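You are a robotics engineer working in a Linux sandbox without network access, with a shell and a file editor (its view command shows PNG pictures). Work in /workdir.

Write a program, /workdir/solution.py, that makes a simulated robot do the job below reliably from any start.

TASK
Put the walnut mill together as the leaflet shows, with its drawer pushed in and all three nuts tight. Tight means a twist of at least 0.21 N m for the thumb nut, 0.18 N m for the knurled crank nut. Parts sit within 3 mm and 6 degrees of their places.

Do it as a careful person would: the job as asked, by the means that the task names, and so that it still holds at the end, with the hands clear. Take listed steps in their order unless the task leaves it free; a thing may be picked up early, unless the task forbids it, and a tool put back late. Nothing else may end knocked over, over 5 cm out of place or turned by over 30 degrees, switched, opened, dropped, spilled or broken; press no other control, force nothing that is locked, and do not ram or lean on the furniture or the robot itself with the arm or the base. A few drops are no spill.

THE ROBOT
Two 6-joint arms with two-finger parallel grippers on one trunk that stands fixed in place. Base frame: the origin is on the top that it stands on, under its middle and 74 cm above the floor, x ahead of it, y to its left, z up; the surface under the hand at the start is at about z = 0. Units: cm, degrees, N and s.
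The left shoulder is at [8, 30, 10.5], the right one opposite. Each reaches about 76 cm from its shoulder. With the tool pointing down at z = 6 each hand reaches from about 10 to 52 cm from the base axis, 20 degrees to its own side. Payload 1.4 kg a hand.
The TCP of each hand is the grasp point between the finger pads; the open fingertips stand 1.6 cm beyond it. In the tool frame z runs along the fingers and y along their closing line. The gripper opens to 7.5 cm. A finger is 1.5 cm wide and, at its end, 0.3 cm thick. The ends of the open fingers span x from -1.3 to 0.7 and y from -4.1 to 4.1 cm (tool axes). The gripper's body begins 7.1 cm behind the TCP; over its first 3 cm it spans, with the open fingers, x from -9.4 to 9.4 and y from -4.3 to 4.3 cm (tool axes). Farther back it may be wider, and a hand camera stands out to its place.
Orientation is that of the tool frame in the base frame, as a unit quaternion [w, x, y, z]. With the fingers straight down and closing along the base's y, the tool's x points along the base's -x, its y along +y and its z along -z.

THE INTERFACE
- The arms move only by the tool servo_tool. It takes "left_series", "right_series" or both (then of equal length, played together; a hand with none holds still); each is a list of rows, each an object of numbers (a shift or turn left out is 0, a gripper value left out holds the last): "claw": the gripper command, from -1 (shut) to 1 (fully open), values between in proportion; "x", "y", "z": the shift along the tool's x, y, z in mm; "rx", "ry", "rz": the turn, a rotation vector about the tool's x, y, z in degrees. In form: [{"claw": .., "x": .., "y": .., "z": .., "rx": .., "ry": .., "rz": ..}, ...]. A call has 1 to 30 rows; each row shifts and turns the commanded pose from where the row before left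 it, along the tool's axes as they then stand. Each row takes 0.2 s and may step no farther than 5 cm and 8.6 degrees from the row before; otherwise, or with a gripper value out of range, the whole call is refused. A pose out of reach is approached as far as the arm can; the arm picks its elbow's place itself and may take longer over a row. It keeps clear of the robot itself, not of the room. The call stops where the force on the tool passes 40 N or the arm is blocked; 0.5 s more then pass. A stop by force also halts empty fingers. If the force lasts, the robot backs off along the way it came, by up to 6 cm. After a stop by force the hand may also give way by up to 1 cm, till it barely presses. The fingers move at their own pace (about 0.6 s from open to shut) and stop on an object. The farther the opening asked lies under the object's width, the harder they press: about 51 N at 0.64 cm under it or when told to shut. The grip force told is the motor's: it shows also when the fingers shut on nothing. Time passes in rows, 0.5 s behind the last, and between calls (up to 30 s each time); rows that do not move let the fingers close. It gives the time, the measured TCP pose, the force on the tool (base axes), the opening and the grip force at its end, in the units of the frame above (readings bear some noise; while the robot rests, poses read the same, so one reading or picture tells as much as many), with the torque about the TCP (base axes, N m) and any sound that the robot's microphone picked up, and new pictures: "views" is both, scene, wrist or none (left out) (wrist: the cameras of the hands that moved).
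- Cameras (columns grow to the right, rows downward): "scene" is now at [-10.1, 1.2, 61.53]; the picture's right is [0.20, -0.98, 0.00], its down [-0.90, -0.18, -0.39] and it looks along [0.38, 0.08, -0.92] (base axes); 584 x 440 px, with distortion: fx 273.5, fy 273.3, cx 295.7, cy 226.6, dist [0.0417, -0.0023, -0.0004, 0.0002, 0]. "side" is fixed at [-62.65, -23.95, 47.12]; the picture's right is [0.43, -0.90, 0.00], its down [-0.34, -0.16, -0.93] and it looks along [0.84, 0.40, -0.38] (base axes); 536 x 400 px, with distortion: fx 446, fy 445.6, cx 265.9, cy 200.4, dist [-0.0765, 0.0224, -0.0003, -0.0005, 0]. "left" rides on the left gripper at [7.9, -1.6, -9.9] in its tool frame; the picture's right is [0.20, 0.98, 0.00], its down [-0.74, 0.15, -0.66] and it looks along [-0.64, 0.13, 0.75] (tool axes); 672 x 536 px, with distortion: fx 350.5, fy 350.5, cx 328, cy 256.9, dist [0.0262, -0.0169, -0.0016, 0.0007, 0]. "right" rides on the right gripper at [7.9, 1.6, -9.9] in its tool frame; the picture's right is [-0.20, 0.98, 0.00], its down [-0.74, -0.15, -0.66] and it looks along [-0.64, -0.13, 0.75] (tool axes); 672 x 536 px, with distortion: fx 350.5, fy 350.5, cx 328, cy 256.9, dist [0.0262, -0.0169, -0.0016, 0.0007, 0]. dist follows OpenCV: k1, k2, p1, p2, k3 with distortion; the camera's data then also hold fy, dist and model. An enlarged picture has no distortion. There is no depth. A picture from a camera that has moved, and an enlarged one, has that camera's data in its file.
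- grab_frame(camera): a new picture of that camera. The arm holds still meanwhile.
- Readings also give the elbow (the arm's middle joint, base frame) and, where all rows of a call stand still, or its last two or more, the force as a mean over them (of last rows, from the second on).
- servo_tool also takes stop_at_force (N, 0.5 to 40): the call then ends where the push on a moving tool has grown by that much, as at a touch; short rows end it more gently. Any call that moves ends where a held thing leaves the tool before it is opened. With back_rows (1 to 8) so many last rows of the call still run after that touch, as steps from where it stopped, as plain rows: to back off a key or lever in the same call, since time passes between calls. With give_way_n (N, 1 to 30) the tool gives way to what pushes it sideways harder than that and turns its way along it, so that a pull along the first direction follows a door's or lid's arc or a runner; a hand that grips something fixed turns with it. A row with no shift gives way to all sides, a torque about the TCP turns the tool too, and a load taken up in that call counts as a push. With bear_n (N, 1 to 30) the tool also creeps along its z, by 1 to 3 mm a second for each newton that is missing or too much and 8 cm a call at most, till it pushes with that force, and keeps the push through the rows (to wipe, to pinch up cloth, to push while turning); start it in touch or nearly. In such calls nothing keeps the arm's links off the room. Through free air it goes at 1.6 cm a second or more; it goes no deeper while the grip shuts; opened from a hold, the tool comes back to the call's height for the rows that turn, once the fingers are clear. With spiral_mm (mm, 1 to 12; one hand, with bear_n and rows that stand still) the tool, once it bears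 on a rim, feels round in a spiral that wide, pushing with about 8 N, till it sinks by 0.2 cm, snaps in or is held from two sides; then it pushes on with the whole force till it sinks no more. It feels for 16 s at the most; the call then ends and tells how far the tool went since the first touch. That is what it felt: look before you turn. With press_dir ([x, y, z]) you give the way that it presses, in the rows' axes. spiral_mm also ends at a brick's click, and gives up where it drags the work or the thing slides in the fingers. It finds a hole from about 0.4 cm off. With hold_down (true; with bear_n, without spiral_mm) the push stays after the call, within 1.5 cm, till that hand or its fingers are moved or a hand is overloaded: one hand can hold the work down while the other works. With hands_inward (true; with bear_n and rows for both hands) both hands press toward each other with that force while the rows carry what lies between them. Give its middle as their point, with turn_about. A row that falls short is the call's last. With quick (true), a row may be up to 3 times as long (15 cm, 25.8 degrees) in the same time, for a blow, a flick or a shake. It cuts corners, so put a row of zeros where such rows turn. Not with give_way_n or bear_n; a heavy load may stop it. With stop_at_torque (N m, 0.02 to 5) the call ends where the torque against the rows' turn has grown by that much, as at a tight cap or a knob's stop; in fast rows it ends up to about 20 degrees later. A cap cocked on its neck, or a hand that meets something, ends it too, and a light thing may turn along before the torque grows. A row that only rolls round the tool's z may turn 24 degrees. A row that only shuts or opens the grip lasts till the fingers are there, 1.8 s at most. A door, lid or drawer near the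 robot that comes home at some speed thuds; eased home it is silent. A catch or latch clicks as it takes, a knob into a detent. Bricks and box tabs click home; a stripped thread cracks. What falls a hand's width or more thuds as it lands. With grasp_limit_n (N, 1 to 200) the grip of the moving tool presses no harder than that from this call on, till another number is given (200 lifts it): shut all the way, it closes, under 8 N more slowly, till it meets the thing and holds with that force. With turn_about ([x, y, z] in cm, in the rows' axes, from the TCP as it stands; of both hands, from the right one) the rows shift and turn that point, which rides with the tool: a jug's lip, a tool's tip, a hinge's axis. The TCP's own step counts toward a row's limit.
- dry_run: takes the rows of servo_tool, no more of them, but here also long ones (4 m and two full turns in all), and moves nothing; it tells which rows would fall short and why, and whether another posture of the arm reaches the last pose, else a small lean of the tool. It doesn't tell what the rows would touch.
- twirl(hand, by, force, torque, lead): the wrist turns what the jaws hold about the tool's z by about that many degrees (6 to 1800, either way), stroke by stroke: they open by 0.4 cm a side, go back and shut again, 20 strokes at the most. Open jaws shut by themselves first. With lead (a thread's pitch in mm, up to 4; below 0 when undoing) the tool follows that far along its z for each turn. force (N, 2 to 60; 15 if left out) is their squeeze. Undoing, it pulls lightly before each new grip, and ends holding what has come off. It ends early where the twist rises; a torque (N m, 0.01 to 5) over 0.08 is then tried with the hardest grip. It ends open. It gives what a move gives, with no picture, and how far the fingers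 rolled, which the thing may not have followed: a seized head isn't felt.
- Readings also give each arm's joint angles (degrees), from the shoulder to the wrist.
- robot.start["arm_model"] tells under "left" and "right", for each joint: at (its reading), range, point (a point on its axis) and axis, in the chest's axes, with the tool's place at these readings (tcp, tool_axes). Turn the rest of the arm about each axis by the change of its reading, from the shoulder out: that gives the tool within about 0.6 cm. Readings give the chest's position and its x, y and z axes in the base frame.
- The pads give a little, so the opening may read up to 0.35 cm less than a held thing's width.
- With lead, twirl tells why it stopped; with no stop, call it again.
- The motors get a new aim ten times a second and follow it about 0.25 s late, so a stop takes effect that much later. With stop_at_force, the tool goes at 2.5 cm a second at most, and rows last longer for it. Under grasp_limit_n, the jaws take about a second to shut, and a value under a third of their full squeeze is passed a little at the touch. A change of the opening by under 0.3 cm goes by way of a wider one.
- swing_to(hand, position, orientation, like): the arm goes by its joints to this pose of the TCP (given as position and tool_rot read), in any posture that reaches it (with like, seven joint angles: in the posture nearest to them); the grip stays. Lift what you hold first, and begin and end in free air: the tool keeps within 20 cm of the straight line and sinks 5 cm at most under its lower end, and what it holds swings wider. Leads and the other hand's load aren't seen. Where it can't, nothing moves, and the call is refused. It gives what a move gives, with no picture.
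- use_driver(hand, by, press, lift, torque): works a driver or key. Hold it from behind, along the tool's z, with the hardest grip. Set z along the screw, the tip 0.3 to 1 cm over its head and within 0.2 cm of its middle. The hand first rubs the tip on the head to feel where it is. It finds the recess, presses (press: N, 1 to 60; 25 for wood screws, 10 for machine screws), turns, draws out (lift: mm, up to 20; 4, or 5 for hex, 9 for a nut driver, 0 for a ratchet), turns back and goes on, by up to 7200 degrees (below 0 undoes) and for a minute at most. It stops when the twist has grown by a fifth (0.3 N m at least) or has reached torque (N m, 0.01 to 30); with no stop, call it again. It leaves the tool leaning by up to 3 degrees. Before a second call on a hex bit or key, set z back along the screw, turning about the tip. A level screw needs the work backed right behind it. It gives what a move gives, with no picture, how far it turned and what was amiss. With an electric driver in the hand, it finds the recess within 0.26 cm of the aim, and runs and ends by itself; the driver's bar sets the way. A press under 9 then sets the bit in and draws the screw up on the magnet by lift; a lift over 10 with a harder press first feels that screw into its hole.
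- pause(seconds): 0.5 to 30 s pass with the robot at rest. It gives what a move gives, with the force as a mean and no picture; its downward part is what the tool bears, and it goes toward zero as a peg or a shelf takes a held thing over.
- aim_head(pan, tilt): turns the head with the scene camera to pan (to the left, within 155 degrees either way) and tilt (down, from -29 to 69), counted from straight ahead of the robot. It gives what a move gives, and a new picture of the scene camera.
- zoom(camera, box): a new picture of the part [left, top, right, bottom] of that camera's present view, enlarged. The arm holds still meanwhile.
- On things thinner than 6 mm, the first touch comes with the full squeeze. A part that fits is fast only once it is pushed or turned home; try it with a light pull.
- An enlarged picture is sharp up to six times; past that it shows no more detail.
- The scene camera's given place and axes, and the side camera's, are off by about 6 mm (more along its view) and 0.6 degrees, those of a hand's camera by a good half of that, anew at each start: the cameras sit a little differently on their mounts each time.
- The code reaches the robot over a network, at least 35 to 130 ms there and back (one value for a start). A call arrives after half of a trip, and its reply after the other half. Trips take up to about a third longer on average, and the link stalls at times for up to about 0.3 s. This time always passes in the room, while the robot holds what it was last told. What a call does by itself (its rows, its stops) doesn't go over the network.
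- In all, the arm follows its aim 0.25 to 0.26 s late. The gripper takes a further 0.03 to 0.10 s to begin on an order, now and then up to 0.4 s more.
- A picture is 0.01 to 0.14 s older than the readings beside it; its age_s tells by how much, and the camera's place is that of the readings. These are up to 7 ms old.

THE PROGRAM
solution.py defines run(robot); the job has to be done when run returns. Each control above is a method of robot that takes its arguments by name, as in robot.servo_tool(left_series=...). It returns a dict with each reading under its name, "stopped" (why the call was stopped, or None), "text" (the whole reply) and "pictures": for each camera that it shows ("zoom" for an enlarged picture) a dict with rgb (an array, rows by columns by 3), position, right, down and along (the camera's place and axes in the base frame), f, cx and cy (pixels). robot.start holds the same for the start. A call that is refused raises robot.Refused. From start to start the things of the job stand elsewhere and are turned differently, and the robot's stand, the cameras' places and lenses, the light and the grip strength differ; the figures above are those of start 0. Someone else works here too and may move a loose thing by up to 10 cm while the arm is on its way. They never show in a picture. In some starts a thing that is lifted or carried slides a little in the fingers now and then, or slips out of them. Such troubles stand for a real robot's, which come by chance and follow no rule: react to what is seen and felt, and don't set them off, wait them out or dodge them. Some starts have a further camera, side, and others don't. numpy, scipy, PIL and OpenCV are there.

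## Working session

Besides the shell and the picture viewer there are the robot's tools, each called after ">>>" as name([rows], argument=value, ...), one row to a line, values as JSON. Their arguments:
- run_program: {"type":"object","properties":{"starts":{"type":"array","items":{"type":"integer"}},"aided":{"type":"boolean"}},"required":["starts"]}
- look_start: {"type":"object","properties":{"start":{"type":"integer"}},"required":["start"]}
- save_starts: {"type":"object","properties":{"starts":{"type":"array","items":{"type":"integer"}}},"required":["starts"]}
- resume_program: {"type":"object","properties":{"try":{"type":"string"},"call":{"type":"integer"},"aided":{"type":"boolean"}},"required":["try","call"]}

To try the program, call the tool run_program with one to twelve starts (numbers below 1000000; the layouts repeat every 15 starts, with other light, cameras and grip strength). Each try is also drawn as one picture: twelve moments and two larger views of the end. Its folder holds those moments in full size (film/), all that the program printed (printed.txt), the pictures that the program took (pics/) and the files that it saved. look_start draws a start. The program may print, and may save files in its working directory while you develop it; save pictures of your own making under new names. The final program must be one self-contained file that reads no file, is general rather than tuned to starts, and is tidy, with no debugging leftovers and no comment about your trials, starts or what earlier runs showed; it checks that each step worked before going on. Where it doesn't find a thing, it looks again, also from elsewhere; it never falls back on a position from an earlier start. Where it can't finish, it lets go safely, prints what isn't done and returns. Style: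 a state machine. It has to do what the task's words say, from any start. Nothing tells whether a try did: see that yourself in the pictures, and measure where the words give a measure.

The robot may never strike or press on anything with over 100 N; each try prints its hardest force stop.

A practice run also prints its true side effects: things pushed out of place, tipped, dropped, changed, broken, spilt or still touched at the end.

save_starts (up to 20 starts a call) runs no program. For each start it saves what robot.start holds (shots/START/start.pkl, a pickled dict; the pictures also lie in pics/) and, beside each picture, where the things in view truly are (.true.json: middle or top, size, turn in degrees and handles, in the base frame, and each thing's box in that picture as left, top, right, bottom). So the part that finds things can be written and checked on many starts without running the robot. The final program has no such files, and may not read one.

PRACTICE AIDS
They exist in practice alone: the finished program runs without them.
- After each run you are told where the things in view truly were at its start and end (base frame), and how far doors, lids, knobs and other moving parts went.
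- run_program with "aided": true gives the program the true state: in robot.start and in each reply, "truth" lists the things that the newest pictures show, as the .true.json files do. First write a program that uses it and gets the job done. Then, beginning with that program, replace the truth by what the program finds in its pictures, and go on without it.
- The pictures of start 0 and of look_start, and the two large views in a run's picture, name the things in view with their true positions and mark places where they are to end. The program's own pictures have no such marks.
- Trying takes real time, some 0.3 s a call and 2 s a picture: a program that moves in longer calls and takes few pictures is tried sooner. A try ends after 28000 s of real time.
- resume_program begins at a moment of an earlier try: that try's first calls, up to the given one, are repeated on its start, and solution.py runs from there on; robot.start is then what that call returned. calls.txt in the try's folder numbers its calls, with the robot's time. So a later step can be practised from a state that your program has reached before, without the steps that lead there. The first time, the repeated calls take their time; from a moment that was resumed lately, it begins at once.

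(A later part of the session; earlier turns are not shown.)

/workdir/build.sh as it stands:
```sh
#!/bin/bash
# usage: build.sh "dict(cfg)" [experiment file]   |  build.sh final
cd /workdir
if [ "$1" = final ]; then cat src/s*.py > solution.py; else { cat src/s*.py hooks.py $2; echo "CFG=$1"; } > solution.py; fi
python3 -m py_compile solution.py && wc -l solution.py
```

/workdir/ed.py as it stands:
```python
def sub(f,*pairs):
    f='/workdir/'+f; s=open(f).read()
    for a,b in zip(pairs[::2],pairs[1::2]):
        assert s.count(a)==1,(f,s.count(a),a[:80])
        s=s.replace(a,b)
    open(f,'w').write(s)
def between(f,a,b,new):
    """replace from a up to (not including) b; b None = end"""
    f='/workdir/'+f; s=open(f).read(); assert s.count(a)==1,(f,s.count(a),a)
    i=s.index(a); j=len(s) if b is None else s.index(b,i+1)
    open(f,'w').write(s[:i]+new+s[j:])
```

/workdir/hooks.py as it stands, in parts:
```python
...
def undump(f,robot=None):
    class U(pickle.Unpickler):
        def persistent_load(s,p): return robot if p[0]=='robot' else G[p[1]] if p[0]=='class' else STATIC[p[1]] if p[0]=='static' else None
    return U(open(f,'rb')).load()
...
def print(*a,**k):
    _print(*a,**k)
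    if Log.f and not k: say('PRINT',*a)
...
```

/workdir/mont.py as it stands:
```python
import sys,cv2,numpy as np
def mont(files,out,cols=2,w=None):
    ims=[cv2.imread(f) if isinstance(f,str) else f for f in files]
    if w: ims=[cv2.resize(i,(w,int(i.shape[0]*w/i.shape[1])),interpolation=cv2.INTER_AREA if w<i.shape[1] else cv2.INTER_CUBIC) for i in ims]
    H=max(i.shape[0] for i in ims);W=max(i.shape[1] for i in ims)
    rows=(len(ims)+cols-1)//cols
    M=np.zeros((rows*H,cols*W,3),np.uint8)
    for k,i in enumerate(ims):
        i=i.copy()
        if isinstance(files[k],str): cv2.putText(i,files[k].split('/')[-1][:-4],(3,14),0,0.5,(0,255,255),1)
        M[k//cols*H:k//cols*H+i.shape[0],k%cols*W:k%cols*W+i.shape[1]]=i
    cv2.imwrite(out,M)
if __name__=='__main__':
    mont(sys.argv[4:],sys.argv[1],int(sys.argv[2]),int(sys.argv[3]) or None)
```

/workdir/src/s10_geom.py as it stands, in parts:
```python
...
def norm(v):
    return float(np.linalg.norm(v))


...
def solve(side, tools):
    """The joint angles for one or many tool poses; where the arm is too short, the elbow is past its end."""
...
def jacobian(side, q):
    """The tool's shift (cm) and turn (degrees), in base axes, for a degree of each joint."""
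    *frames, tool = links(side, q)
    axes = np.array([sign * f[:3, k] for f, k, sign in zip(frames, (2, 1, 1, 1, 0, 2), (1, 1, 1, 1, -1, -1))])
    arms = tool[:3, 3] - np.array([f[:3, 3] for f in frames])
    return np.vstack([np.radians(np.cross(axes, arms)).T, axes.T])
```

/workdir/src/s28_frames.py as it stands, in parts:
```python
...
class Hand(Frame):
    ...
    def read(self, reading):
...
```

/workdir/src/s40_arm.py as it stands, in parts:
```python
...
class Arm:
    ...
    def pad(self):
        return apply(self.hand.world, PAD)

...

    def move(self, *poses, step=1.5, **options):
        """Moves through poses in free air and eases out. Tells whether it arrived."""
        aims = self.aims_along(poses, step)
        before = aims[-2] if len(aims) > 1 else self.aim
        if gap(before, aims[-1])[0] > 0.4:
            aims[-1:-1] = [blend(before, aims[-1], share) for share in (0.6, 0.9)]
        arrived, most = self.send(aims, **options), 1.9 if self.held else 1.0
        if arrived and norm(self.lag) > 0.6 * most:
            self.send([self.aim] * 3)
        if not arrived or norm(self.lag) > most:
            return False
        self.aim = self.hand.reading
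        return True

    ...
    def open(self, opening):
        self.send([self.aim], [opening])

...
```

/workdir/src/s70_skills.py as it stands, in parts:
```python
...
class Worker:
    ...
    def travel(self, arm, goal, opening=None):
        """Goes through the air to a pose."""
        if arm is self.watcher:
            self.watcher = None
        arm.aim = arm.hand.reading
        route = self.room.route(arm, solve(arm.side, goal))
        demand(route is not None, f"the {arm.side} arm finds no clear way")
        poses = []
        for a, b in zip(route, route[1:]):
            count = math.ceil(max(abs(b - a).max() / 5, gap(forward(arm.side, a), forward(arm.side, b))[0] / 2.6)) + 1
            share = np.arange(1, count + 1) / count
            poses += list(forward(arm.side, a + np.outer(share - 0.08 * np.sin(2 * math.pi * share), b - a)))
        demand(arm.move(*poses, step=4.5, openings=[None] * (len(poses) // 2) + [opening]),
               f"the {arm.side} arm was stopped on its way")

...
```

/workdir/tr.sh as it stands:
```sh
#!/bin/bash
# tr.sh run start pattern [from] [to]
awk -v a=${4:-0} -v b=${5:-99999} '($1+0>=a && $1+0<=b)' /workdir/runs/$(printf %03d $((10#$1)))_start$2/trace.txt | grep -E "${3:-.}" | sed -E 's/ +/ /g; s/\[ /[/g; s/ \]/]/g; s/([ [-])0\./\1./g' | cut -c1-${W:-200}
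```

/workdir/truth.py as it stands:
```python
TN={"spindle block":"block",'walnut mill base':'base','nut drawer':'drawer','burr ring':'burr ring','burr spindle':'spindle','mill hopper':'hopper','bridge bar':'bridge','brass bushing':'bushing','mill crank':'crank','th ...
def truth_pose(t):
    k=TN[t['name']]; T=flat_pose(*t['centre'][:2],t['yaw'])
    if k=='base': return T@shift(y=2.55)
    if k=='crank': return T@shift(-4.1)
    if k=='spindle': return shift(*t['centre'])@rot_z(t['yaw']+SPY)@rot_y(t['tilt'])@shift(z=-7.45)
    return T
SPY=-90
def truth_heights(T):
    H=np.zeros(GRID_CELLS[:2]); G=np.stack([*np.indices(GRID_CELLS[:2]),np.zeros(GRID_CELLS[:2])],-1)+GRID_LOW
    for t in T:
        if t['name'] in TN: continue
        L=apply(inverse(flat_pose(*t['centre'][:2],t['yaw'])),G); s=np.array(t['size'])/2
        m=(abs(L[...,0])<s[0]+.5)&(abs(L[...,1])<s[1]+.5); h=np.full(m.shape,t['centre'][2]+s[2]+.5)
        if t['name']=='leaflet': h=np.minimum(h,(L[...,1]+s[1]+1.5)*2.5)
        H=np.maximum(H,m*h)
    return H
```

View /tmp/m.jpg

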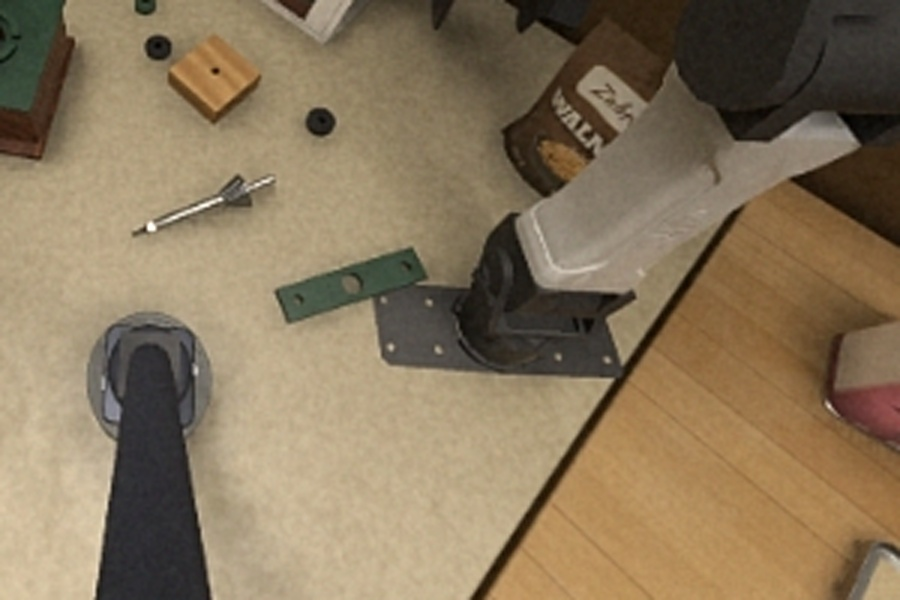

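```bash
cd /workdir && cat > /tmp/a.py <<'EOF'
exec(open('/workdir/dev.py').read())
import glob
for f in sorted(glob.glob('/workdir/runs/021_start31/ck/*'))[3:]:
    s,n=undump(f); a=s.arms['left']; q=solve('left',a.hand.reading); r=a.reply
    w=np.r_[np.degrees(r['left_ft_force']),100*np.array(r['left_torque'])]
    print(f[-20:],q.round(),'told',solve('left',a.told)-q,'aim',solve('left',a.aim)-q,'tau',(w@jacobian('left',q)).round())
EOF
python3 /tmp/a.py | sed -E 's/ +/ /g'
```

```text
1/ck/0063_choose.pkl [ 26. -35. 100. 45. 1. 0.] told [ 0.05 -0.26 0.48 -0.56 -0.05 -0.12] aim [0. 0. 0. 0. 0. 0.] tau [ 1. -15. -62. -47. -1. 4.]
31/ck/0063_fetch.pkl [ 26. -35. 100. 45. 1. 0.] told [ 0.05 -0.26 0.48 -0.56 -0.05 -0.12] aim [0. 0. 0. 0. 0. 0.] tau [ 1. -15. -62. -47. -1. 4.]
/ck/0067_recover.pkl [ 5. -5. 118. 44. 21. 41.] told [-0.05 0.21 0.16 0.16 0.35 0.45] aim [0. 0. 0. 0. 0. 0.] tau [ 34. -48. -56. -8. -17. 3.]
1/ck/0067_survey.pkl [ 5. -5. 118. 44. 21. 41.] told [-0.05 0.21 0.16 0.16 0.35 0.45] aim [0. 0. 0. 0. 0. 0.] tau [ 34. -48. -56. -8. -17. 3.]
1/ck/0080_search.pkl [ 20. -35. 101. 43. -2. 0.] told [ 0.82 -0.31 -0.27 -0.01 0.65 -0.08] aim [0. 0. 0. 0. 0. 0.] tau [-14. 36. 44. 18. 8. 1.]
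1/ck/0086_choose.pkl [ 20. -35. 101. 43. -2. 0.] told [ 0.82 -0.31 -0.27 -0.01 0.65 -0.08] aim [0. 0. 0. 0. 0. 0.] tau [-14. 36. 44. 18. 8. 1.]
31/ck/0086_fetch.pkl [ 20. -35. 101. 43. -2. 0.] told [ 0.82 -0.31 -0.27 -0.01 0.65 -0.08] aim [0. 0. 0. 0. 0. 0.] tau [-14. 36. 44. 18. 8. 1.]
1/ck/0103_insert.pkl [-10. 8. 106. 44. 15. 33.] told [-0.21 -0.73 -0.32 -0.23 0.12 0.2 ] aim [0. 0. 0. 0. 0. 0.] tau [ 27. -24. -197. -164. -11. 19.]
/ck/0106_recover.pkl [-88. -22. 129. 65. -23. -80.] told [-0.52 0.51 2.22 1.04 -0.43 -0.59] aim [-0.14 -0.32 4.07 -0.44 0.76 -0.77] tau [ 2. -77. -260. -28. -5. 8.]
1/ck/0106_unload.pkl [-88. -22. 129. 65. -23. -80.] told [-0.52 0.51 2.22 1.04 -0.43 -0.59] aim [-0.14 -0.32 4.07 -0.44 0.76 -0.77] tau [ 2. -77. -260. -28. -5. 8.]
ck/0109_set_down.pkl [-88. -21. 127. 67. -23. -80.] told [-0.19 -0.39 -0.12 0.18 -0.91 0.04] aim [ 0.18 -1.29 1.77 -1.28 0.3 -0.15] tau [18. 45. 79. 13. 2. 0.]
rt31/ck/0124_end.pkl [-25. 36. 66. 76. -23. -82.] told [-0.27 -0.89 0.32 -0.05 0.19 -0.23] aim [-0.16 -0.51 -1.61 1.74 -0.12 0.28] tau [33. 44. 40. 13. -9. 6.]
/ck/0124_recover.pkl [-25. 36. 66. 76. -23. -82.] told [-0.27 -0.89 0.32 -0.05 0.19 -0.23] aim [-0.16 -0.51 -1.61 1.74 -0.12 0.28] tau [33. 44. 40. 13. -9. 6.]
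```

```bash
cd /workdir && cat > /tmp/e.py <<'EOF'
from ed import *
f='src/s40_arm.py'
sub(f,'''    def move(self, *poses, step=1.5, **options):
        """Moves through poses in free air and eases out. Tells whether it arrived."""''',
'''    def move(self, *poses, step=1.5, within=1.1, **options):
        """Moves through poses in free air and eases out. Tells whether it arrived."""''',
'''1.9 if self.held else 1.0''','''within + 0.8 * bool(self.held)''','''norm(self.lag) > 0.6 * most:''','''norm(self.lag) > 0.5 * most:''')
f='src/s70_skills.py'
sub(f,'''arm.move(*poses, step=4.5, openings''','''arm.move(*poses, step=4.5, within=2.2, openings''')
EOF
PYTHONPATH=. python3 /tmp/e.py; W=190 ./tr.sh 21 37 '.' 131 197 | sed -E 's/w [0-9.]+ F.*Tz [-.0-9]+//; s/pad \[[^]]*\]//' | head -80
```

```text
131 LOOK True 1 burr ri=0.84 base=0.80 .8/0.8 dhand [.07 -.06 .01] dlocal [.08 .04 -.04 -.21 -.83 -.1] 
131 STATE insert burr ring t=206 cpu=35 
132 move<travel l 30  lag [.07 .32 -.01]  off [.08 .33 3.3] rot [.12 .63 .25]
133 move<travel r 16  lag [-.14 .01 .03]  
134 LOOK True 1 base=0.76 .8 dhand [.49 -1.21 .6] dlocal [-.01 -.01 -. -. -. -.02] 
138 LOOK True 4 burr ri=0.85 .8/0.8/0.9/0.9 dhand [.09 -.13 .02] dlocal [-.14 .01 -.06 .07 -1.27 -4.8] 
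139 move<pass_gate l 4  lag [-.11 -.18 .19]  off [-.11 -.2 1.89] rot [-.41 .33 -.49]
140 move<pass_gate l 3  lag [-.02 -.04 -.29]  off [-.02 -.03 .86] rot [.34 .43 .08]
143 LOOK True 1 burr ri=0.80 base=0.71 .9/0.7/0.8 dhand [-.02 -.05 -.08] dlocal [-.01 -.01 .02 .12 .01 .28] 
144 move<settle l 1  lag [-.01 .02 -.3]  off [-.02 . .78] rot [.26 .19 .18]
145 move<settle l 1  lag [.02 .01 -.07]  off [.02 .01 1.01] rot [.1 -.01 .17]
146 move<settle l 1  lag [.08 -.02 .12]  off [.1 -.03 1.24] rot [.06 -.12 .29]
147 move<settle l 1  lag [-.03 .02 -.01]  off [-.01 .01 1.17] rot [-.08 .02 -.21]
148 press<pass_gate l 7  lag [-.01 .11 .58]  off [-.01 .1 .84] rot [-.13 -.2 -.21]
149 press<rub l 26  lag [.73 -.21 .62]  off [-.26 1.13 .82] rot [2.08 .86 -1.75]
150 press<pass_gate l 7  lag [-.03 .65 .81]  off [-.05 .66 .83] rot [.69 -.25 -.31]
151 move<pass_gate l 4  lag [.18 .09 .16]  off [.15 .06 1.34] rot [-.19 -.55 -.33]
154 LOOK True 1 burr ri=0.78 base=0.68 .8/0.6/0.9 dhand [.08 .09 -.] dlocal [-.02 . .02 -.1 .02 .02] 
155 move<settle l 1  lag [-.13 -.17 .26]  off [-.14 -.18 1.47] rot [-.36 -.21 .16]
156 move<settle l 1  lag [. .07 .08]  off [-.07 -. 1.33] rot [-.25 .02 .42]
157 move<settle l 1  lag [-.01 -.07 -.13]  off [-.08 -.08 1.08] rot [.25 .39 .02]
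158 move<settle l 1  lag [.08 -.05 -.22]  off [.02 -.07 .94] rot [.23 .15 -.23]
159 move<settle l 1  lag [.01 -. -.22]  off [-.04 -.04 .92] rot [.02 .31 -.26]
160 press<pass_gate l 5  lag [-.05 -.03 .6]  off [-.1 -.08 .88] rot [-.43 -.55 -.11]
161 press<rub l 26  lag [.68 -.03 .75]  off [-.36 1.29 .98] rot [2.42 .48 -1.33]
162 press<pass_gate l 7  lag [.08 .62 .85]  off [.04 .6 .89] rot [.46 -1.09 .04]
163 move<pass_gate l 4  lag [.06 .23 .33]  off [.08 .29 1.57] rot [-.26 -.64 3.13]
164 move<pass_gate l 3  lag [-.01 . .17]  off [.01 .08 1.4] rot [.08 -.36 2.94]
165 move<settle l 1  lag [.11 .13 .08]  off [.12 .21 1.35] rot [.08 -.11 3.19]
166 move<settle l 1  lag [-.12 -.02 -.08]  off [-.09 .09 1.18] rot [.26 .09 3.09]
167 move<settle l 1  lag [-.03 -.02 -.11]  off [-.04 .07 1.12] rot [.28 .08 2.98]
168 move<settle l 1  lag [.01 -.01 -.09]  off [.01 .06 1.12] rot [.12 -. 3.08]
169 press<pass_gate l 6  lag [.05 -.03 .51]  off [.05 .03 .85] rot [-.21 -.06 2.78]
170 press<rub l 26  lag [.96 -.92 .68]  off [.02 .44 .87] rot [.29 .04 1.07]
171 press<pass_gate l 7  lag [.04 .27 .81]  off [.05 .34 .91] rot [.02 -.71 2.58]
172 move<pass_gate l 4  lag [.05 .01 .01]  off [.01 .02 1.27] rot [-.38 .21 -2.86]
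175 LOOK True 4 burr ri=0.68 .7/0.4/0.8 dhand [.06 -.02 -.04] dlocal [-.01 -.01 . -.26 -.07 -.06] 
176 press<pass_gate l 6  lag [-.02 -.09 .46]  off [-.05 -.09 .82] rot [-.63 -.36 -2.94]
177 press<rub l 26  lag [1.16 -1.15 .71]  off [.21 .17 .85] rot [.53 -.65 -4.79]
178 press<pass_gate l 7  lag [.19 -.02 .66]  off [.19 -. .76] rot [-.12 -1.08 -3.48]
179 move<pass_gate l 4  lag [-.13 -. -.04]  off [-.45 .05 1.08] rot [-.13 .29 -.61]
180 move<pass_gate l 1  lag [. -.04 -.04]  off [-.29 .01 1.07] rot [-.03 -.32 .23]
181 move<pass_gate l 1  lag [-. -.01 .]  off [-.3 .05 1.11] rot [-.1 -.07 .21]
182 move<pass_gate l 1  lag [.05 .05 .09]  off [-.25 .11 1.21] rot [-.04 .04 -.01]
183 move<settle l 1  lag [.01 -.09 .12]  off [-.28 -.02 1.25] rot [-.06 -.08 -.02]
184 move<settle l 1  lag [-.01 -.04 .09]  off [-.31 -. 1.23] rot [-.06 -.08 -.02]
185 move<settle l 1  lag [-.05 .05 -.13]  off [-.36 .1 1.01] rot [.12 .23 -.01]
186 move<settle l 1  lag [-.11 -.05 -.07]  off [-.43 .02 1.03] rot [.14 .23 -.12]
187 move<settle l 1  lag [.06 .09 -.04]  off [-.26 .14 1.06] rot [.09 .12 -.01]
188 press<pass_gate l 6  lag [.07 -.15 .67]  off [-.21 -.11 .87] rot [-.43 -.72 -.1]
189 press<rub l 26  lag [1.2 -1.11 .54]  off [-.01 .24 .74] rot [.52 -.58 -.78]
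190 press<pass_gate l 7  lag [.17 -.08 .17]  off [-.12 -.02 .13] rot [-. -.46 -.28]
191 press<lower l 5  lag [-.02 -.04 .77]  off [-.02 -.05 .08] rot [.09 -.48 -.15]
192 relax<let_go l 4  lag [.05 -.14 .19]  
193 move<let_go l 7  lag [.19 -.12 .44]  
197 LOOK True 1 burr ri=0.77 base=0.78 .9/0.4/0.9/0.9 dhand [-.02 .02 .02] dlocal [-.01 .01 -.03 -.26 .51 1.1] 
197 STATE choose burr ring t=346 cpu=44 
197 STATE advance burr ring t=346 cpu=44 
197 STATE choose spindle t=346 cpu=44 
197 STATE fetch spindle t=372 cpu=70 spindle left cost 7.6 final True w 1.2  q [-11. 16. 121. 57. 24. -46.] -> [-14. 11. 103. 31. 65. 53.]
```

```bash
cd /workdir && ./build.sh "dict(until='s.setbacks>=4 or time.time()-t0>2700')"
```

```text
2689 solution.py
```

>>> run_program(starts=[30,31,33,37])

```text
start 30: the program ran to its end; ended at 1686 s after 1095 calls; force stops 0; side effects: none; picture: runs/022_start30/film.png
truly, at the start (base frame, cm): walnut mill base middle [28.7, 10.0, 9.4], turned -131.0 degrees; nut drawer middle [49.1, 19.0, 2.3], turned -114.0 degrees; burr ring middle [41.8, 46.5, 1.0], turned 126.0 degrees; burr spindle middle [-7.0, -9.9, 1.2], turned 51.0 degrees; mill hopper middle [45.5, 36.1, 2.7], turned -45.0 degrees; bridge bar middle [15.1, -19.8, 0.5], turned -7.0 degrees; brass bushing middle [41.6, 0.4, 1.1], turned -69.0 degrees; mill crank middle [5.5, -5.6, 2.2], turned -136.0 degrees; thumb nut middle [16.4, 20.4, 0.7], turned 61.0 degrees; thumb nut middle [33.5, -5.9, 0.7], turned -134.0 degrees; knurled crank nut middle [30.6, 34.2, 0.7], turned 67.0 degrees; bag of walnuts middle [17.0, -42.4, 9.5], turned -147.0 degrees; spindle block middle [26.5, -9.5, 1.5], turned -135.0 degrees; leaflet middle [59.3, -2.9, 13.3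], turned -138.0 degrees; cinnamon tin middle [82.7, 23.3, 6.4], turned -124.0 degrees
truly, at the end (base frame, cm): walnut mill base middle [28.7, 10.0, 9.4], turned -131.0 degrees; nut drawer middle [28.9, 9.8, 3.9], turned -131.0 degrees; burr ring middle [30.6, 8.3, 10.8], turned 48.0 degrees; burr spindle middle [30.7, 8.3, 14.1], turned 161.0 degrees; mill hopper middle [30.6, 8.2, 13.3], turned -29.0 degrees; bridge bar middle [30.6, 8.4, 16.5], turned -132.0 degrees; brass bushing middle [30.7, 8.3, 17.2], turned -86.0 degrees; mill crank middle [29.3, 4.1, 20.8], turned -110.0 degrees; thumb nut middle [27.1, 4.3, 17.7], turned -99.0 degrees; thumb nut middle [34.1, 12.3, 17.7], turned -143.0 degrees; knurled crank nut middle [30.6, 34.2, 0.7], turned 67.0 degrees; spindle block middle [26.1, -10.0, 1.5], turned -139.0 degrees; leaflet middle [59.3, -2.9, 13.3], turned -138.0 degrees; bag of walnuts middle [17.0, -42.4, 9.5], turned -147.0 degrees
set_down: the spindle is not in the hand
fetch: the spindle is not in the hand
insert: the right arm was stopped on its way
insert: the crank does not sit right
insert: the crank does not sit right
insert: the crank does not sit right
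until 8 2709

start 31: the program ran to its end; ended at 1421 s after 970 calls; force stops 0; side effects: none; picture: runs/022_start31/film.png
truly, at the start (base frame, cm): walnut mill base middle [29.1, 14.8, 9.4], turned 85.0 degrees; nut drawer middle [42.3, 29.3, 2.3], turned -131.0 degrees; burr ring middle [56.0, 33.6, 1.0], turned -82.0 degrees; burr spindle middle [9.9, 5.6, 1.2], turned 49.0 degrees; mill hopper middle [61.3, 22.2, 2.7], turned -38.0 degrees; bridge bar middle [17.7, -20.9, 0.5], turned -132.0 degrees; brass bushing middle [39.2, -0.8, 1.1], turned -131.0 degrees; mill crank middle [4.1, -17.8, 2.2], turned 43.0 degrees; thumb nut middle [20.3, 2.7, 0.7], turned -137.0 degrees; thumb nut middle [23.0, -3.5, 0.7], turned -144.0 degrees; knurled crank nut middle [43.7, 4.8, 0.7], turned 14.0 degrees; bag of walnuts middle [17.0, -42.4, 9.5], turned -147.0 degrees; spindle block middle [26.5, -9.5, 1.5], turned -135.0 degrees; leaflet middle [48.9, -12.3, 13.3], turned -141.0 degrees; cinnamon tin middle [82.7, 23.3, 6.4], turned -124.0 degrees
truly, at the end (base frame, cm): walnut mill base middle [29.2, 14.8, 9.4], turned 85.0 degrees; nut drawer middle [28.9, 14.9, 3.9], turned 85.0 degrees; burr ring middle [26.7, 15.0, 10.8], turned -95.0 degrees; burr spindle middle [26.7, 15.0, 14.1], turned 105.0 degrees; mill hopper middle [26.7, 15.0, 13.3], turned -76.0 degrees; bridge bar middle [26.7, 15.1, 16.5], turned 85.0 degrees; brass bushing middle [26.7, 15.0, 17.1], turned -80.0 degrees; mill crank middle [28.2, 10.7, 20.8], turned -76.0 degrees; thumb nut middle [26.3, 9.8, 17.7], turned -131.0 degrees; thumb nut middle [27.1, 20.3, 17.7], turned 167.0 degrees; knurled crank nut middle [43.7, 4.8, 0.7], turned 14.0 degrees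; spindle block middle [26.5, -9.5, 1.5], turned -135.0 degrees; leaflet middle [48.9, -12.3, 13.3], turned -141.0 degrees
insert: the spindle does not sit right
insert: the crank does not sit right
insert: the crank does not sit right
insert: the crank does not sit right
insert: the crank does not sit right
until 8 2348

start 33: the program ran to its end; ended at 1693 s after 1077 calls; force stops 0; side effects: none; picture: runs/022_start33/film.png
truly, at the start (base frame, cm): walnut mill base middle [34.8, 4.0, 9.4], turned 128.0 degrees; nut drawer middle [52.6, 46.2, 2.3], turned -70.0 degrees; burr ring middle [44.8, 30.8, 1.0], turned 67.0 degrees; burr spindle middle [22.1, 20.7, 1.2], turned 120.0 degrees; mill hopper middle [66.4, 17.9, 2.7], turned -32.0 degrees; bridge bar middle [12.7, -13.4, 0.5], turned -14.0 degrees; brass bushing middle [65.0, 40.0, 1.1], turned 149.0 degrees; mill crank middle [-6.1, -9.6, 2.2], turned -27.0 degrees; thumb nut middle [28.9, -25.7, 0.7], turned -150.0 degrees; thumb nut middle [13.9, 9.9, 0.7], turned 34.0 degrees; knurled crank nut middle [44.4, 17.9, 0.7], turned -1.0 degrees; spindle block middle [26.5, -9.5, 1.5], turned -135.0 degrees; bag of walnuts middle [17.0, -42.4, 9.5], turned -147.0 degrees; leaflet middle [53.8, -10.3, 13.3], turned -131.0 degrees; cinnamon tin middle [82.7, 23.3, 6.4], turned -124.0 degrees
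truly, at the end (base frame, cm): walnut mill base middle [34.8, 3.9, 9.4], turned 127.0 degrees; nut drawer middle [34.6, 3.6, 3.9], turned 127.0 degrees; burr ring middle [32.8, 2.3, 10.8], turned -53.0 degrees; burr spindle middle [32.8, 2.2, 14.1], turned 24.0 degrees; mill hopper middle [32.7, 2.2, 13.3], turned -103.0 degrees; bridge bar middle [32.8, 2.3, 16.5], turned -53.0 degrees; brass bushing middle [32.8, 2.2, 17.2], turned 102.0 degrees; mill crank middle [33.1, -2.4, 20.6], turned -78.0 degrees; thumb nut middle [36.0, -1.9, 17.7], turned 11.0 degrees; thumb nut middle [29.6, 6.6, 17.7], turned -128.0 degrees; knurled crank nut middle [18.0, -2.7, 0.7], turned -89.0 degrees; bag of walnuts middle [17.0, -42.4, 9.5], turned -147.0 degrees; leaflet middle [53.8, -10.3, 13.3], turned -131.0 degrees; spindle block middle [26.5, -9.5, 1.5], turned -135.0 degrees
insert: the crank does not sit right
choose: no crank is to be seen
choose: no crank is to be seen
choose: no crank is to be seen
until 8 2672

start 37: the program ran to its end; ended at 1381 s after 966 calls; force stops 0; side effects: none; picture: runs/022_start37/film.png
truly, at the start (base frame, cm): walnut mill base middle [41.8, 8.0, 9.4], turned 150.0 degrees; nut drawer middle [43.7, 35.6, 2.3], turned -153.0 degrees; burr ring middle [26.3, 25.6, 1.0], turned 71.0 degrees; burr spindle middle [24.8, 14.9, 1.2], turned 127.0 degrees; mill hopper middle [64.3, 29.5, 2.7], turned 124.0 degrees; bridge bar middle [36.6, -27.3, 0.5], turned 169.0 degrees; brass bushing middle [37.0, 25.5, 1.1], turned -28.0 degrees; mill crank middle [13.8, -5.0, 2.2], turned 54.0 degrees; thumb nut middle [16.3, 5.8, 0.7], turned 120.0 degrees; thumb nut middle [6.6, -14.4, 0.7], turned 100.0 degrees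; knurled crank nut middle [17.2, 22.9, 0.7], turned -54.0 degrees; bag of walnuts middle [20.5, -38.9, 9.5], turned -147.0 degrees; spindle block middle [30.1, -6.0, 1.5], turned -135.0 degrees; leaflet middle [60.4, -5.5, 13.3], turned -138.0 degrees; tea tin middle [2.5, -59.8, 5.8], turned -124.0 degrees
truly, at the end (base frame, cm): walnut mill base middle [41.8, 8.0, 9.4], turned 150.0 degrees; nut drawer middle [41.7, 7.8, 3.9], turned 150.0 degrees; burr ring middle [40.5, 5.8, 10.8], turned -31.0 degrees; burr spindle middle [40.7, 5.9, 14.1], turned -7.0 degrees; mill hopper middle [40.5, 5.7, 13.3], turned 47.0 degrees; bridge bar middle [40.6, 5.8, 16.5], turned 149.0 degrees; brass bushing middle [40.7, 5.9, 17.2], turned -107.0 degrees; mill crank middle [41.3, 10.4, 20.6], turned 83.0 degrees; thumb nut middle [36.0, 8.5, 17.7], turned 23.0 degrees; thumb nut middle [45.1, 3.2, 17.7], turned -157.0 degrees; knurled crank nut middle [17.2, 22.9, 0.7], turned -54.0 degrees; spindle block middle [30.1, -6.0, 1.5], turned -135.0 degrees; leaflet middle [60.4, -5.5, 13.3], turned -138.0 degrees
fetch: the crank is not where it was
insert: the crank does not sit right
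insert: the crank does not sit right
insert: the crank does not sit right
until 8 2401
```

```bash
cd /workdir; cat > t.sh <<'EOF'
#!/bin/bash
# short trace
W=400 ./tr.sh "$@" | sed -E 's/ F \[[^]]*\] Tz [-.0-9]+//; s/pad \[[^]]*\] //; s/ cpu=[0-9]+//' | cut -c1-${W:-170}
EOF
chmod +x t.sh; ./t.sh 22 31 'STATE (fetch|insert|screw|push|set_d)|PRINT|!!' | cut -c1-130
```

```text
63 STATE fetch drawer t=102 drawer left cost 3.5 final True w 1.15 q [7. 18. 101. 53. -7. -41.] -> [-33. 11. 106. 58. 9. 62.]
77 STATE insert drawer t=120 
99 STATE push drawer t=168 
122 STATE fetch burr ring t=207 burr ring left cost 7.0 final True w .75 q [8. 29. 97. 18. 18. 23.] -> [-41. -34. 135. 39. -4. -5.
135 STATE insert burr ring t=226 
160 STATE fetch spindle t=283 spindle right cost 5.7 final True w 1.2 q [63. 16. 121. 36. -27. 105.] -> [81. 22. 92. 17. 59. 37.]
179 STATE insert spindle t=317 
208 PRINT insert: the spindle does not sit right
227 STATE fetch hopper t=438 hopper left cost 3.7 final True w .3 q [-1. 41. 71. 29. 10. 12.] -> [-17. -28. 123. 49. 17. 22.]
241 STATE insert hopper t=463 
270 STATE fetch bridge t=530 bridge right cost 12.3 final False w 3.0 q [43. 8. 123. 59. 1. -5.] -> [46. -11. 142. 47. -10. 106.]
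284 STATE set_down bridge t=555 
297 STATE fetch bridge t=586 bridge right cost 4.2 final True w 3.0 q [43. -14. 145. 38. -39. -73.] -> [59. 16. 80. 46. -16. -20.]
316 STATE insert bridge t=617 
364 STATE fetch bushing t=731 bushing left cost 2.5 final True w 2.6 q [-32. 33. 87. 48. 38. 71.] -> [-25. -29. 117. 55. 18. 23.]
379 STATE insert bushing t=758 
424 STATE fetch thumb nut t=857 thumb nut left cost 2.4 final True w 2.96 q [-67. 7. 126. 15. -14. -22.] -> [-26. -31. 116. 60. -7
438 STATE insert thumb nut t=892 
460 STATE screw thumb nut t=948 
543 !! stopped in row 5 (left hand): the torque grew by the amount asked; the commanded pose is now the measured one
561 STATE fetch thumb nut t=1297 thumb nut right cost .8 final True w 2.96 q [67. 4. 130. 11. 3. 6.] -> [62. 17. 75. 53. -3. -3.]
576 STATE insert thumb nut t=1321 
597 STATE screw thumb nut t=1374 
667 !! stopped in row 7 (right hand): the torque grew by the amount asked; the commanded pose is now the measured one
679 !! stopped in row 3 (right hand): the torque grew by the amount asked; the commanded pose is now the measured one
695 !! stopped in row 2 (right hand): the torque grew by the amount asked; the commanded pose is now the measured one
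711 STATE fetch crank t=1790 crank left cost 10.4 final False w 2.52 q [-86. 27. 92. 39. 11. 25.] -> [11. 31. 84. 59. 24. 75.]
727 STATE set_down crank t=1836 
742 STATE fetch crank t=1873 crank left cost 3.4 final True w 2.6 q [-17. 32. 91. 51. -40. -81.] -> [-40. -29. 112. 58. -11. -14.]
758 STATE insert crank t=1902 
788 PRINT insert: the crank does not sit right
807 STATE fetch crank t=2012 crank right cost 3.9 final True w 2.52 q [47. 30. 71. 22. -44. -9.] -> [51. 14. 92. 6. -22. -8.]
818 STATE insert crank t=2037 
842 PRINT insert: the crank does not sit right
860 STATE fetch crank t=2123 crank right cost 2.3 final True w 2.6 q [72. 18. 74. 40. 26. 27.] -> [74. 6. 102. 5. 28. 12.]
873 STATE insert crank t=2154 
910 PRINT insert: the crank does not sit right
929 STATE fetch crank t=2274 crank left cost 6.4 final True w 2.6 q [-55. -26. 114. 62. -43. -52.] -> [-4. -37. 128. 46. 55. 42.]
944 STATE insert crank t=2299 
970 PRINT insert: the crank does not sit right
970 PRINT until 8 2348
```

```bash
cd /workdir && ./t.sh 22 31 . 758 790; ./t.sh 22 31 . 205 209;  L=runs/022_start31/look; ls $L | grep -E '^07[6-9].*jpg' | tr '\n' ' '; python3 mont.py /tmp/m.jpg 1 1600 $L/0788.jpg $L/0910.jpg; python3 - <<'EOF'
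import cv2,numpy as np
L='/workdir/runs/022_start31/look/'
ims=[cv2.imread(L+f) for f in ('0788.jpg','0910.jpg','0208.jpg')]
cv2.imwrite('/tmp/m.jpg',np.vstack([cv2.resize(i,(1800,int(i.shape[0]*1800/i.shape[1]))) for i in ims]))
EOF
cat > v.py <<'EOF'
import cv2,numpy as np,sys,glob
L='/workdir/runs/%03d_start%s/look/'%(int(sys.argv[1]),sys.argv[2])
ims=[cv2.imread(L+'%04d.jpg'%int(f)) for f in sys.argv[3:]]; w=max(i.shape[1] for i in ims)
cv2.imwrite('/tmp/m.jpg',np.vstack([np.pad(i,((0,0),(0,w-i.shape[1]),(0,0))) for i in ims]))
EOF
```

```text
758 LOOK True 1 crank=0.79 base=0.86 .9/0.6 dhand [-.03 -.06 -.06] dlocal [.23 -.06 -.03 -.41 -.36 -4.37] 
758 STATE insert crank t=1902 
759 move<travel l 24 lag [.31 .09 .51] w 2.46 off [.39 .07 5.34] rot [-.95 .84 .82]
761 move<travel r 35 lag [-.41 -.19 .05] w 7.5 
762 LOOK True 1 base=0.78 .8 dhand [.2 -.01 .01] dlocal [. .01 -. -. . .] 
766 LOOK True 1 crank=0.75 base=0.77 .6/0.8/0.8/0.7 dhand [-.02 -.06 .03] dlocal [-. .01 -. .57 .23 .] 
767 move<pass_gate l 5 lag [-.23 .05 -.13] w 2.46 off [-.21 .07 3.08] rot [.41 .53 -.4]
771 LOOK True 1 crank=0.78 base=0.80 .5/0.8/0.8/0.7 dhand [.06 .07 .01] dlocal [. -.01 . .11 .07 .06] 
772 move<pass_gate l 3 lag [-.1 .09 .05] w 2.46 off [-.09 .1 2.7] rot [.08 .11 -.3]
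773 move<settle l 1 lag [. -.07 -.08] w 2.46 off [.01 -.05 2.58] rot [.15 -.32 -.02]
774 press<pass_gate l 6 lag [.03 -.02 .1] w 2.46 off [.05 -.02 1.85] rot [.13 -.45 -.]
775 move<pass_gate l 3 lag [.05 .11 -.02] w 2.46 off [.06 .11 1.04] rot [.23 -.24 .15]
778 LOOK True 1 crank=0.79 base=0.80 .6/0.8/0.7 dhand [-.06 -.06 -.01] dlocal [. .02 .01 .09 .16 -.07] 
779 move<settle l 1 lag [-.03 .09 -.01] w 2.46 off [-.02 .11 1.04] rot [-.07 -.09 .]
780 move<settle l 1 lag [-.04 -.03 .03] w 2.46 off [-.03 -. 1.08] rot [-.14 -.21 -.13]
781 press<pass_gate l 7 lag [.06 -.15 .12] w 2.46 off [.07 -.15 .27] rot [-.09 .1 .23]
782 press<lower l 4 lag [.13 -.13 .68] w 2.46 off [.14 -.14 -.03] rot [-.78 -1.01 .3]
783 relax<let_go l 4 lag [.17 -.08 .14] w 5.25 
784 move<let_go l 7 lag [.11 -.23 .14] w 5.25 
788 LOOK True 4 crank=0.73 .6/0.8/0.7/0.7 dhand [.07 .05 .] dlocal [-.01 .17 .25 .88 16.36 14.95] 
788 PRINT insert: the crank does not sit right
788 STATE recover crank t=1973 
788 STATE survey crank t=1973 
789 move<travel l 17 lag [-.07 .09 -.03] w 5.25 
205 relax<let_go r 4 lag [.09 .07 .55] w 3.84 
206 move<let_go r 7 lag [.21 .04 .34] w 3.84 
208 LOOK True 1 spindle=0.89 base=0.87 .0/0.9 dhand [.14 -.06 -.07] dlocal [-.14 .04 .01 .65 -2.06 .22] 
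208 PRINT insert: the spindle does not sit right
208 STATE recover spindle t=408 
209 relax<let_go r 4 lag [.03 .01 .17] w 5.34 
0762.jpg 0766.jpg 0771.jpg 0778.jpg 0788.jpg 
```

View /tmp/m.jpg

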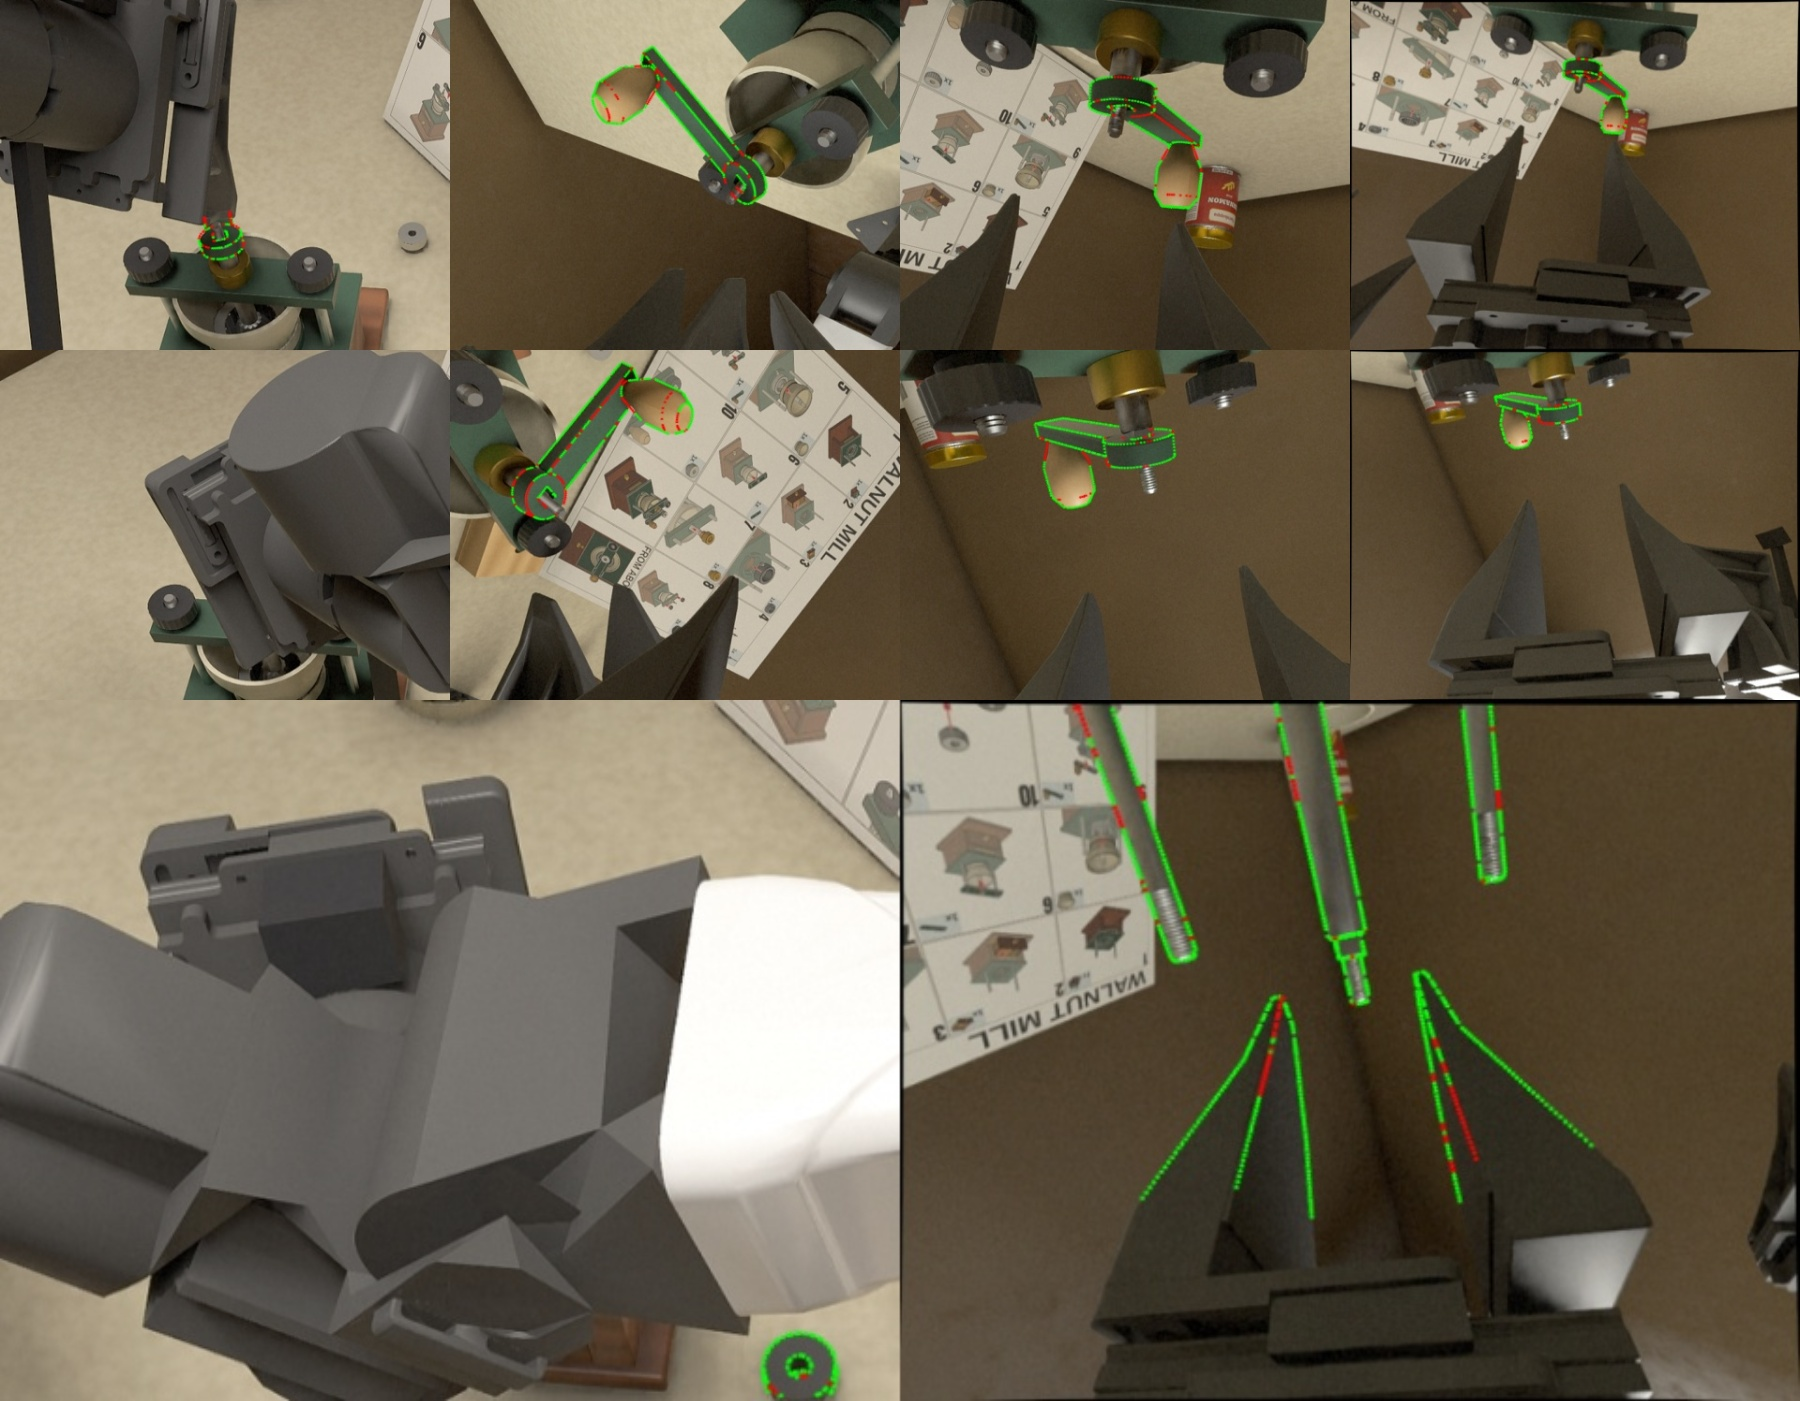

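```bash
cd /workdir && ./t.sh 22 30 'STATE (fetch|screw|push|set_d)|PRINT|!!|LOOK False' | cut -c1-140 | head -42; ./t.sh 22 33 'PRINT|LOOK False' | head; ./t.sh 22 37 'PRINT|LOOK False' | head
```

```text
63 STATE fetch drawer t=103 thumb nut right cost 2.5 final False w 2.96 q [78. 36. 86. 24. -9. -13.] -> [73. -11. 144. 13. 8. 11.]
79 STATE set_down drawer t=126 
93 STATE fetch drawer t=148 drawer left cost 6.0 final True w 1.15 q [-5. 31. 84. 65. -. -70.] -> [-30. -2. 122. 61. . -79.]
131 STATE push drawer t=223 
151 STATE fetch burr ring t=254 burr ring left cost 6.6 final True w .75 q [29. 4. 131. 8. 15. 18.] -> [-38. -19. 126. 38. 21. 27.]
188 STATE fetch spindle t=376 spindle right cost 12.9 final False w 1.2 q [130. 4. 125. 48. 4. -14.] -> [5. 5. 124. 51. 1. 65.]
207 STATE set_down spindle t=443 
212 LOOK False 4 spindle=0.33 .2/0.5 dhand [-. . -.] dlocal [. -. -. -. -. .] 
212 PRINT set_down: the spindle is not in the hand
215 LOOK False 4 spindle=0.43 .2/0.6 dhand [-. . -.] dlocal [. -. -. -. -. .] 
236 STATE fetch spindle t=549 spindle right cost 5.2 final True w 1.2 q [42. 4. 131. 49. 19. -78.] -> [66. -8. 130. -17. 16. 5.]
252 !! stopped in row 1 (right hand): the held thing left the tool; the commanded pose is now the measured one
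252 PRINT fetch: the spindle is not in the hand
273 STATE fetch spindle t=638 spindle right cost 9.5 final True w 1.2 q [38. 5. 129. 51. 15. -78.] -> [66. -8. 135. -27. 17. 3.]
292 !! stopped in row 28 (right hand): the held thing left the tool; the commanded pose is now the measured one
292 PRINT insert: the right arm was stopped on its way
355 STATE fetch spindle t=796 spindle right cost 6.4 final True w 1.2 q [32. 4. 129. 21. -29. -13.] -> [38. 23. 87. 57. -54. 106.]
409 STATE fetch hopper t=914 hopper left cost 1.4 final True w .3 q [26. 15. 109. 29. 38. 51.] -> [-47. -24. 123. 43. -24. -27.]
463 STATE fetch bridge t=1060 bridge right cost 15.3 final False w 3.0 q [32. -15. 142. 53. . 39.] -> [30. -4. 133. 51. . -90.]
476 STATE set_down bridge t=1085 
489 STATE fetch bridge t=1115 bridge right cost 5.6 final True w 3.0 q [32. -4. 133. 51. 30. 92.] -> [62. 12. 82. 57. 7. 12.]
560 STATE fetch bushing t=1238 bushing right cost 3.8 final True w 2.6 q [37. 21. 109. 14. -18. -23.] -> [64. 13. 81. 48. 16. 20.]
625 STATE fetch thumb nut t=1353 thumb nut right cost 1.4 final True w 2.96 q [62. -9. 141. 17. -19. -29.] -> [58. 5. 88. 53. -12. -17.]
664 STATE screw thumb nut t=1447 
738 !! stopped in row 5 (right hand): the torque grew by the amount asked; the commanded pose is now the measured one
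754 STATE fetch thumb nut t=1801 thumb nut right cost 4.7 final True w 2.96 q [36. 2. 133. 11. -22. -29.] -> [60. 24. 68. 49. 8. 9.]
790 STATE screw thumb nut t=1878 
846 !! stopped in row 7 (left hand): the torque grew by the amount asked; the commanded pose is now the measured one
858 !! stopped in row 8 (left hand): the torque grew by the amount asked; the commanded pose is now the measured one
871 !! stopped in row 3 (left hand): the torque grew by the amount asked; the commanded pose is now the measured one
905 !! stopped in row 2 (left hand): the torque grew by the amount asked; the commanded pose is now the measured one
924 STATE fetch crank t=2354 crank right cost 5.4 final True w 2.52 q [129. -21. 148. 37. 43. 67.] -> [57. -9. 98. 47. -9. -10.]
970 PRINT insert: the crank does not sit right
988 STATE fetch crank t=2468 crank right cost 3.0 final True w 2.6 q [58. 4. 92. 37. 2. 24.] -> [65. 15. 73. 55. 19. 24.]
1034 PRINT insert: the crank does not sit right
1053 STATE fetch crank t=2616 crank left cost 3.2 final True w 2.52 q [-64. -7. 97. 53. -18. -10.] -> [-61. -24. 115. 34. -10. -7.]
1095 PRINT insert: the crank does not sit right
1095 PRINT until 8 2709
872 LOOK False 7 crank=0.29 .4/0.3/0.2 dhand [.21 -.03 -.03] dlocal [.1 .05 .11 .99 .92 2.55] 
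877 LOOK False 7 crank=0.26 .1/0.3/0.3 dhand [.1 -.13 -.08] dlocal [.06 .01 .13 -.16 .2 -.09] 
882 LOOK False 7 crank=0.33 .3/0.3/0.4 dhand [.16 .13 -.04] dlocal [.07 .1 -. -. 1.17 -.26] 
882 PRINT insert: the crank does not sit right
952 PRINT choose: no crank is to be seen
1016 PRINT choose: no crank is to be seen
1077 PRINT choose: no crank is to be seen
1077 PRINT until 8 2672
765 LOOK False 4 crank=0.26 .3/0.2/0.3 dhand [.01 -.01 .03] dlocal [. . -. . -.01 -.] 
765 PRINT fetch: the crank is not where it was
832 PRINT insert: the crank does not sit right
890 PRINT insert: the crank does not sit right
966 PRINT insert: the crank does not sit right
966 PRINT until 8 2401
```

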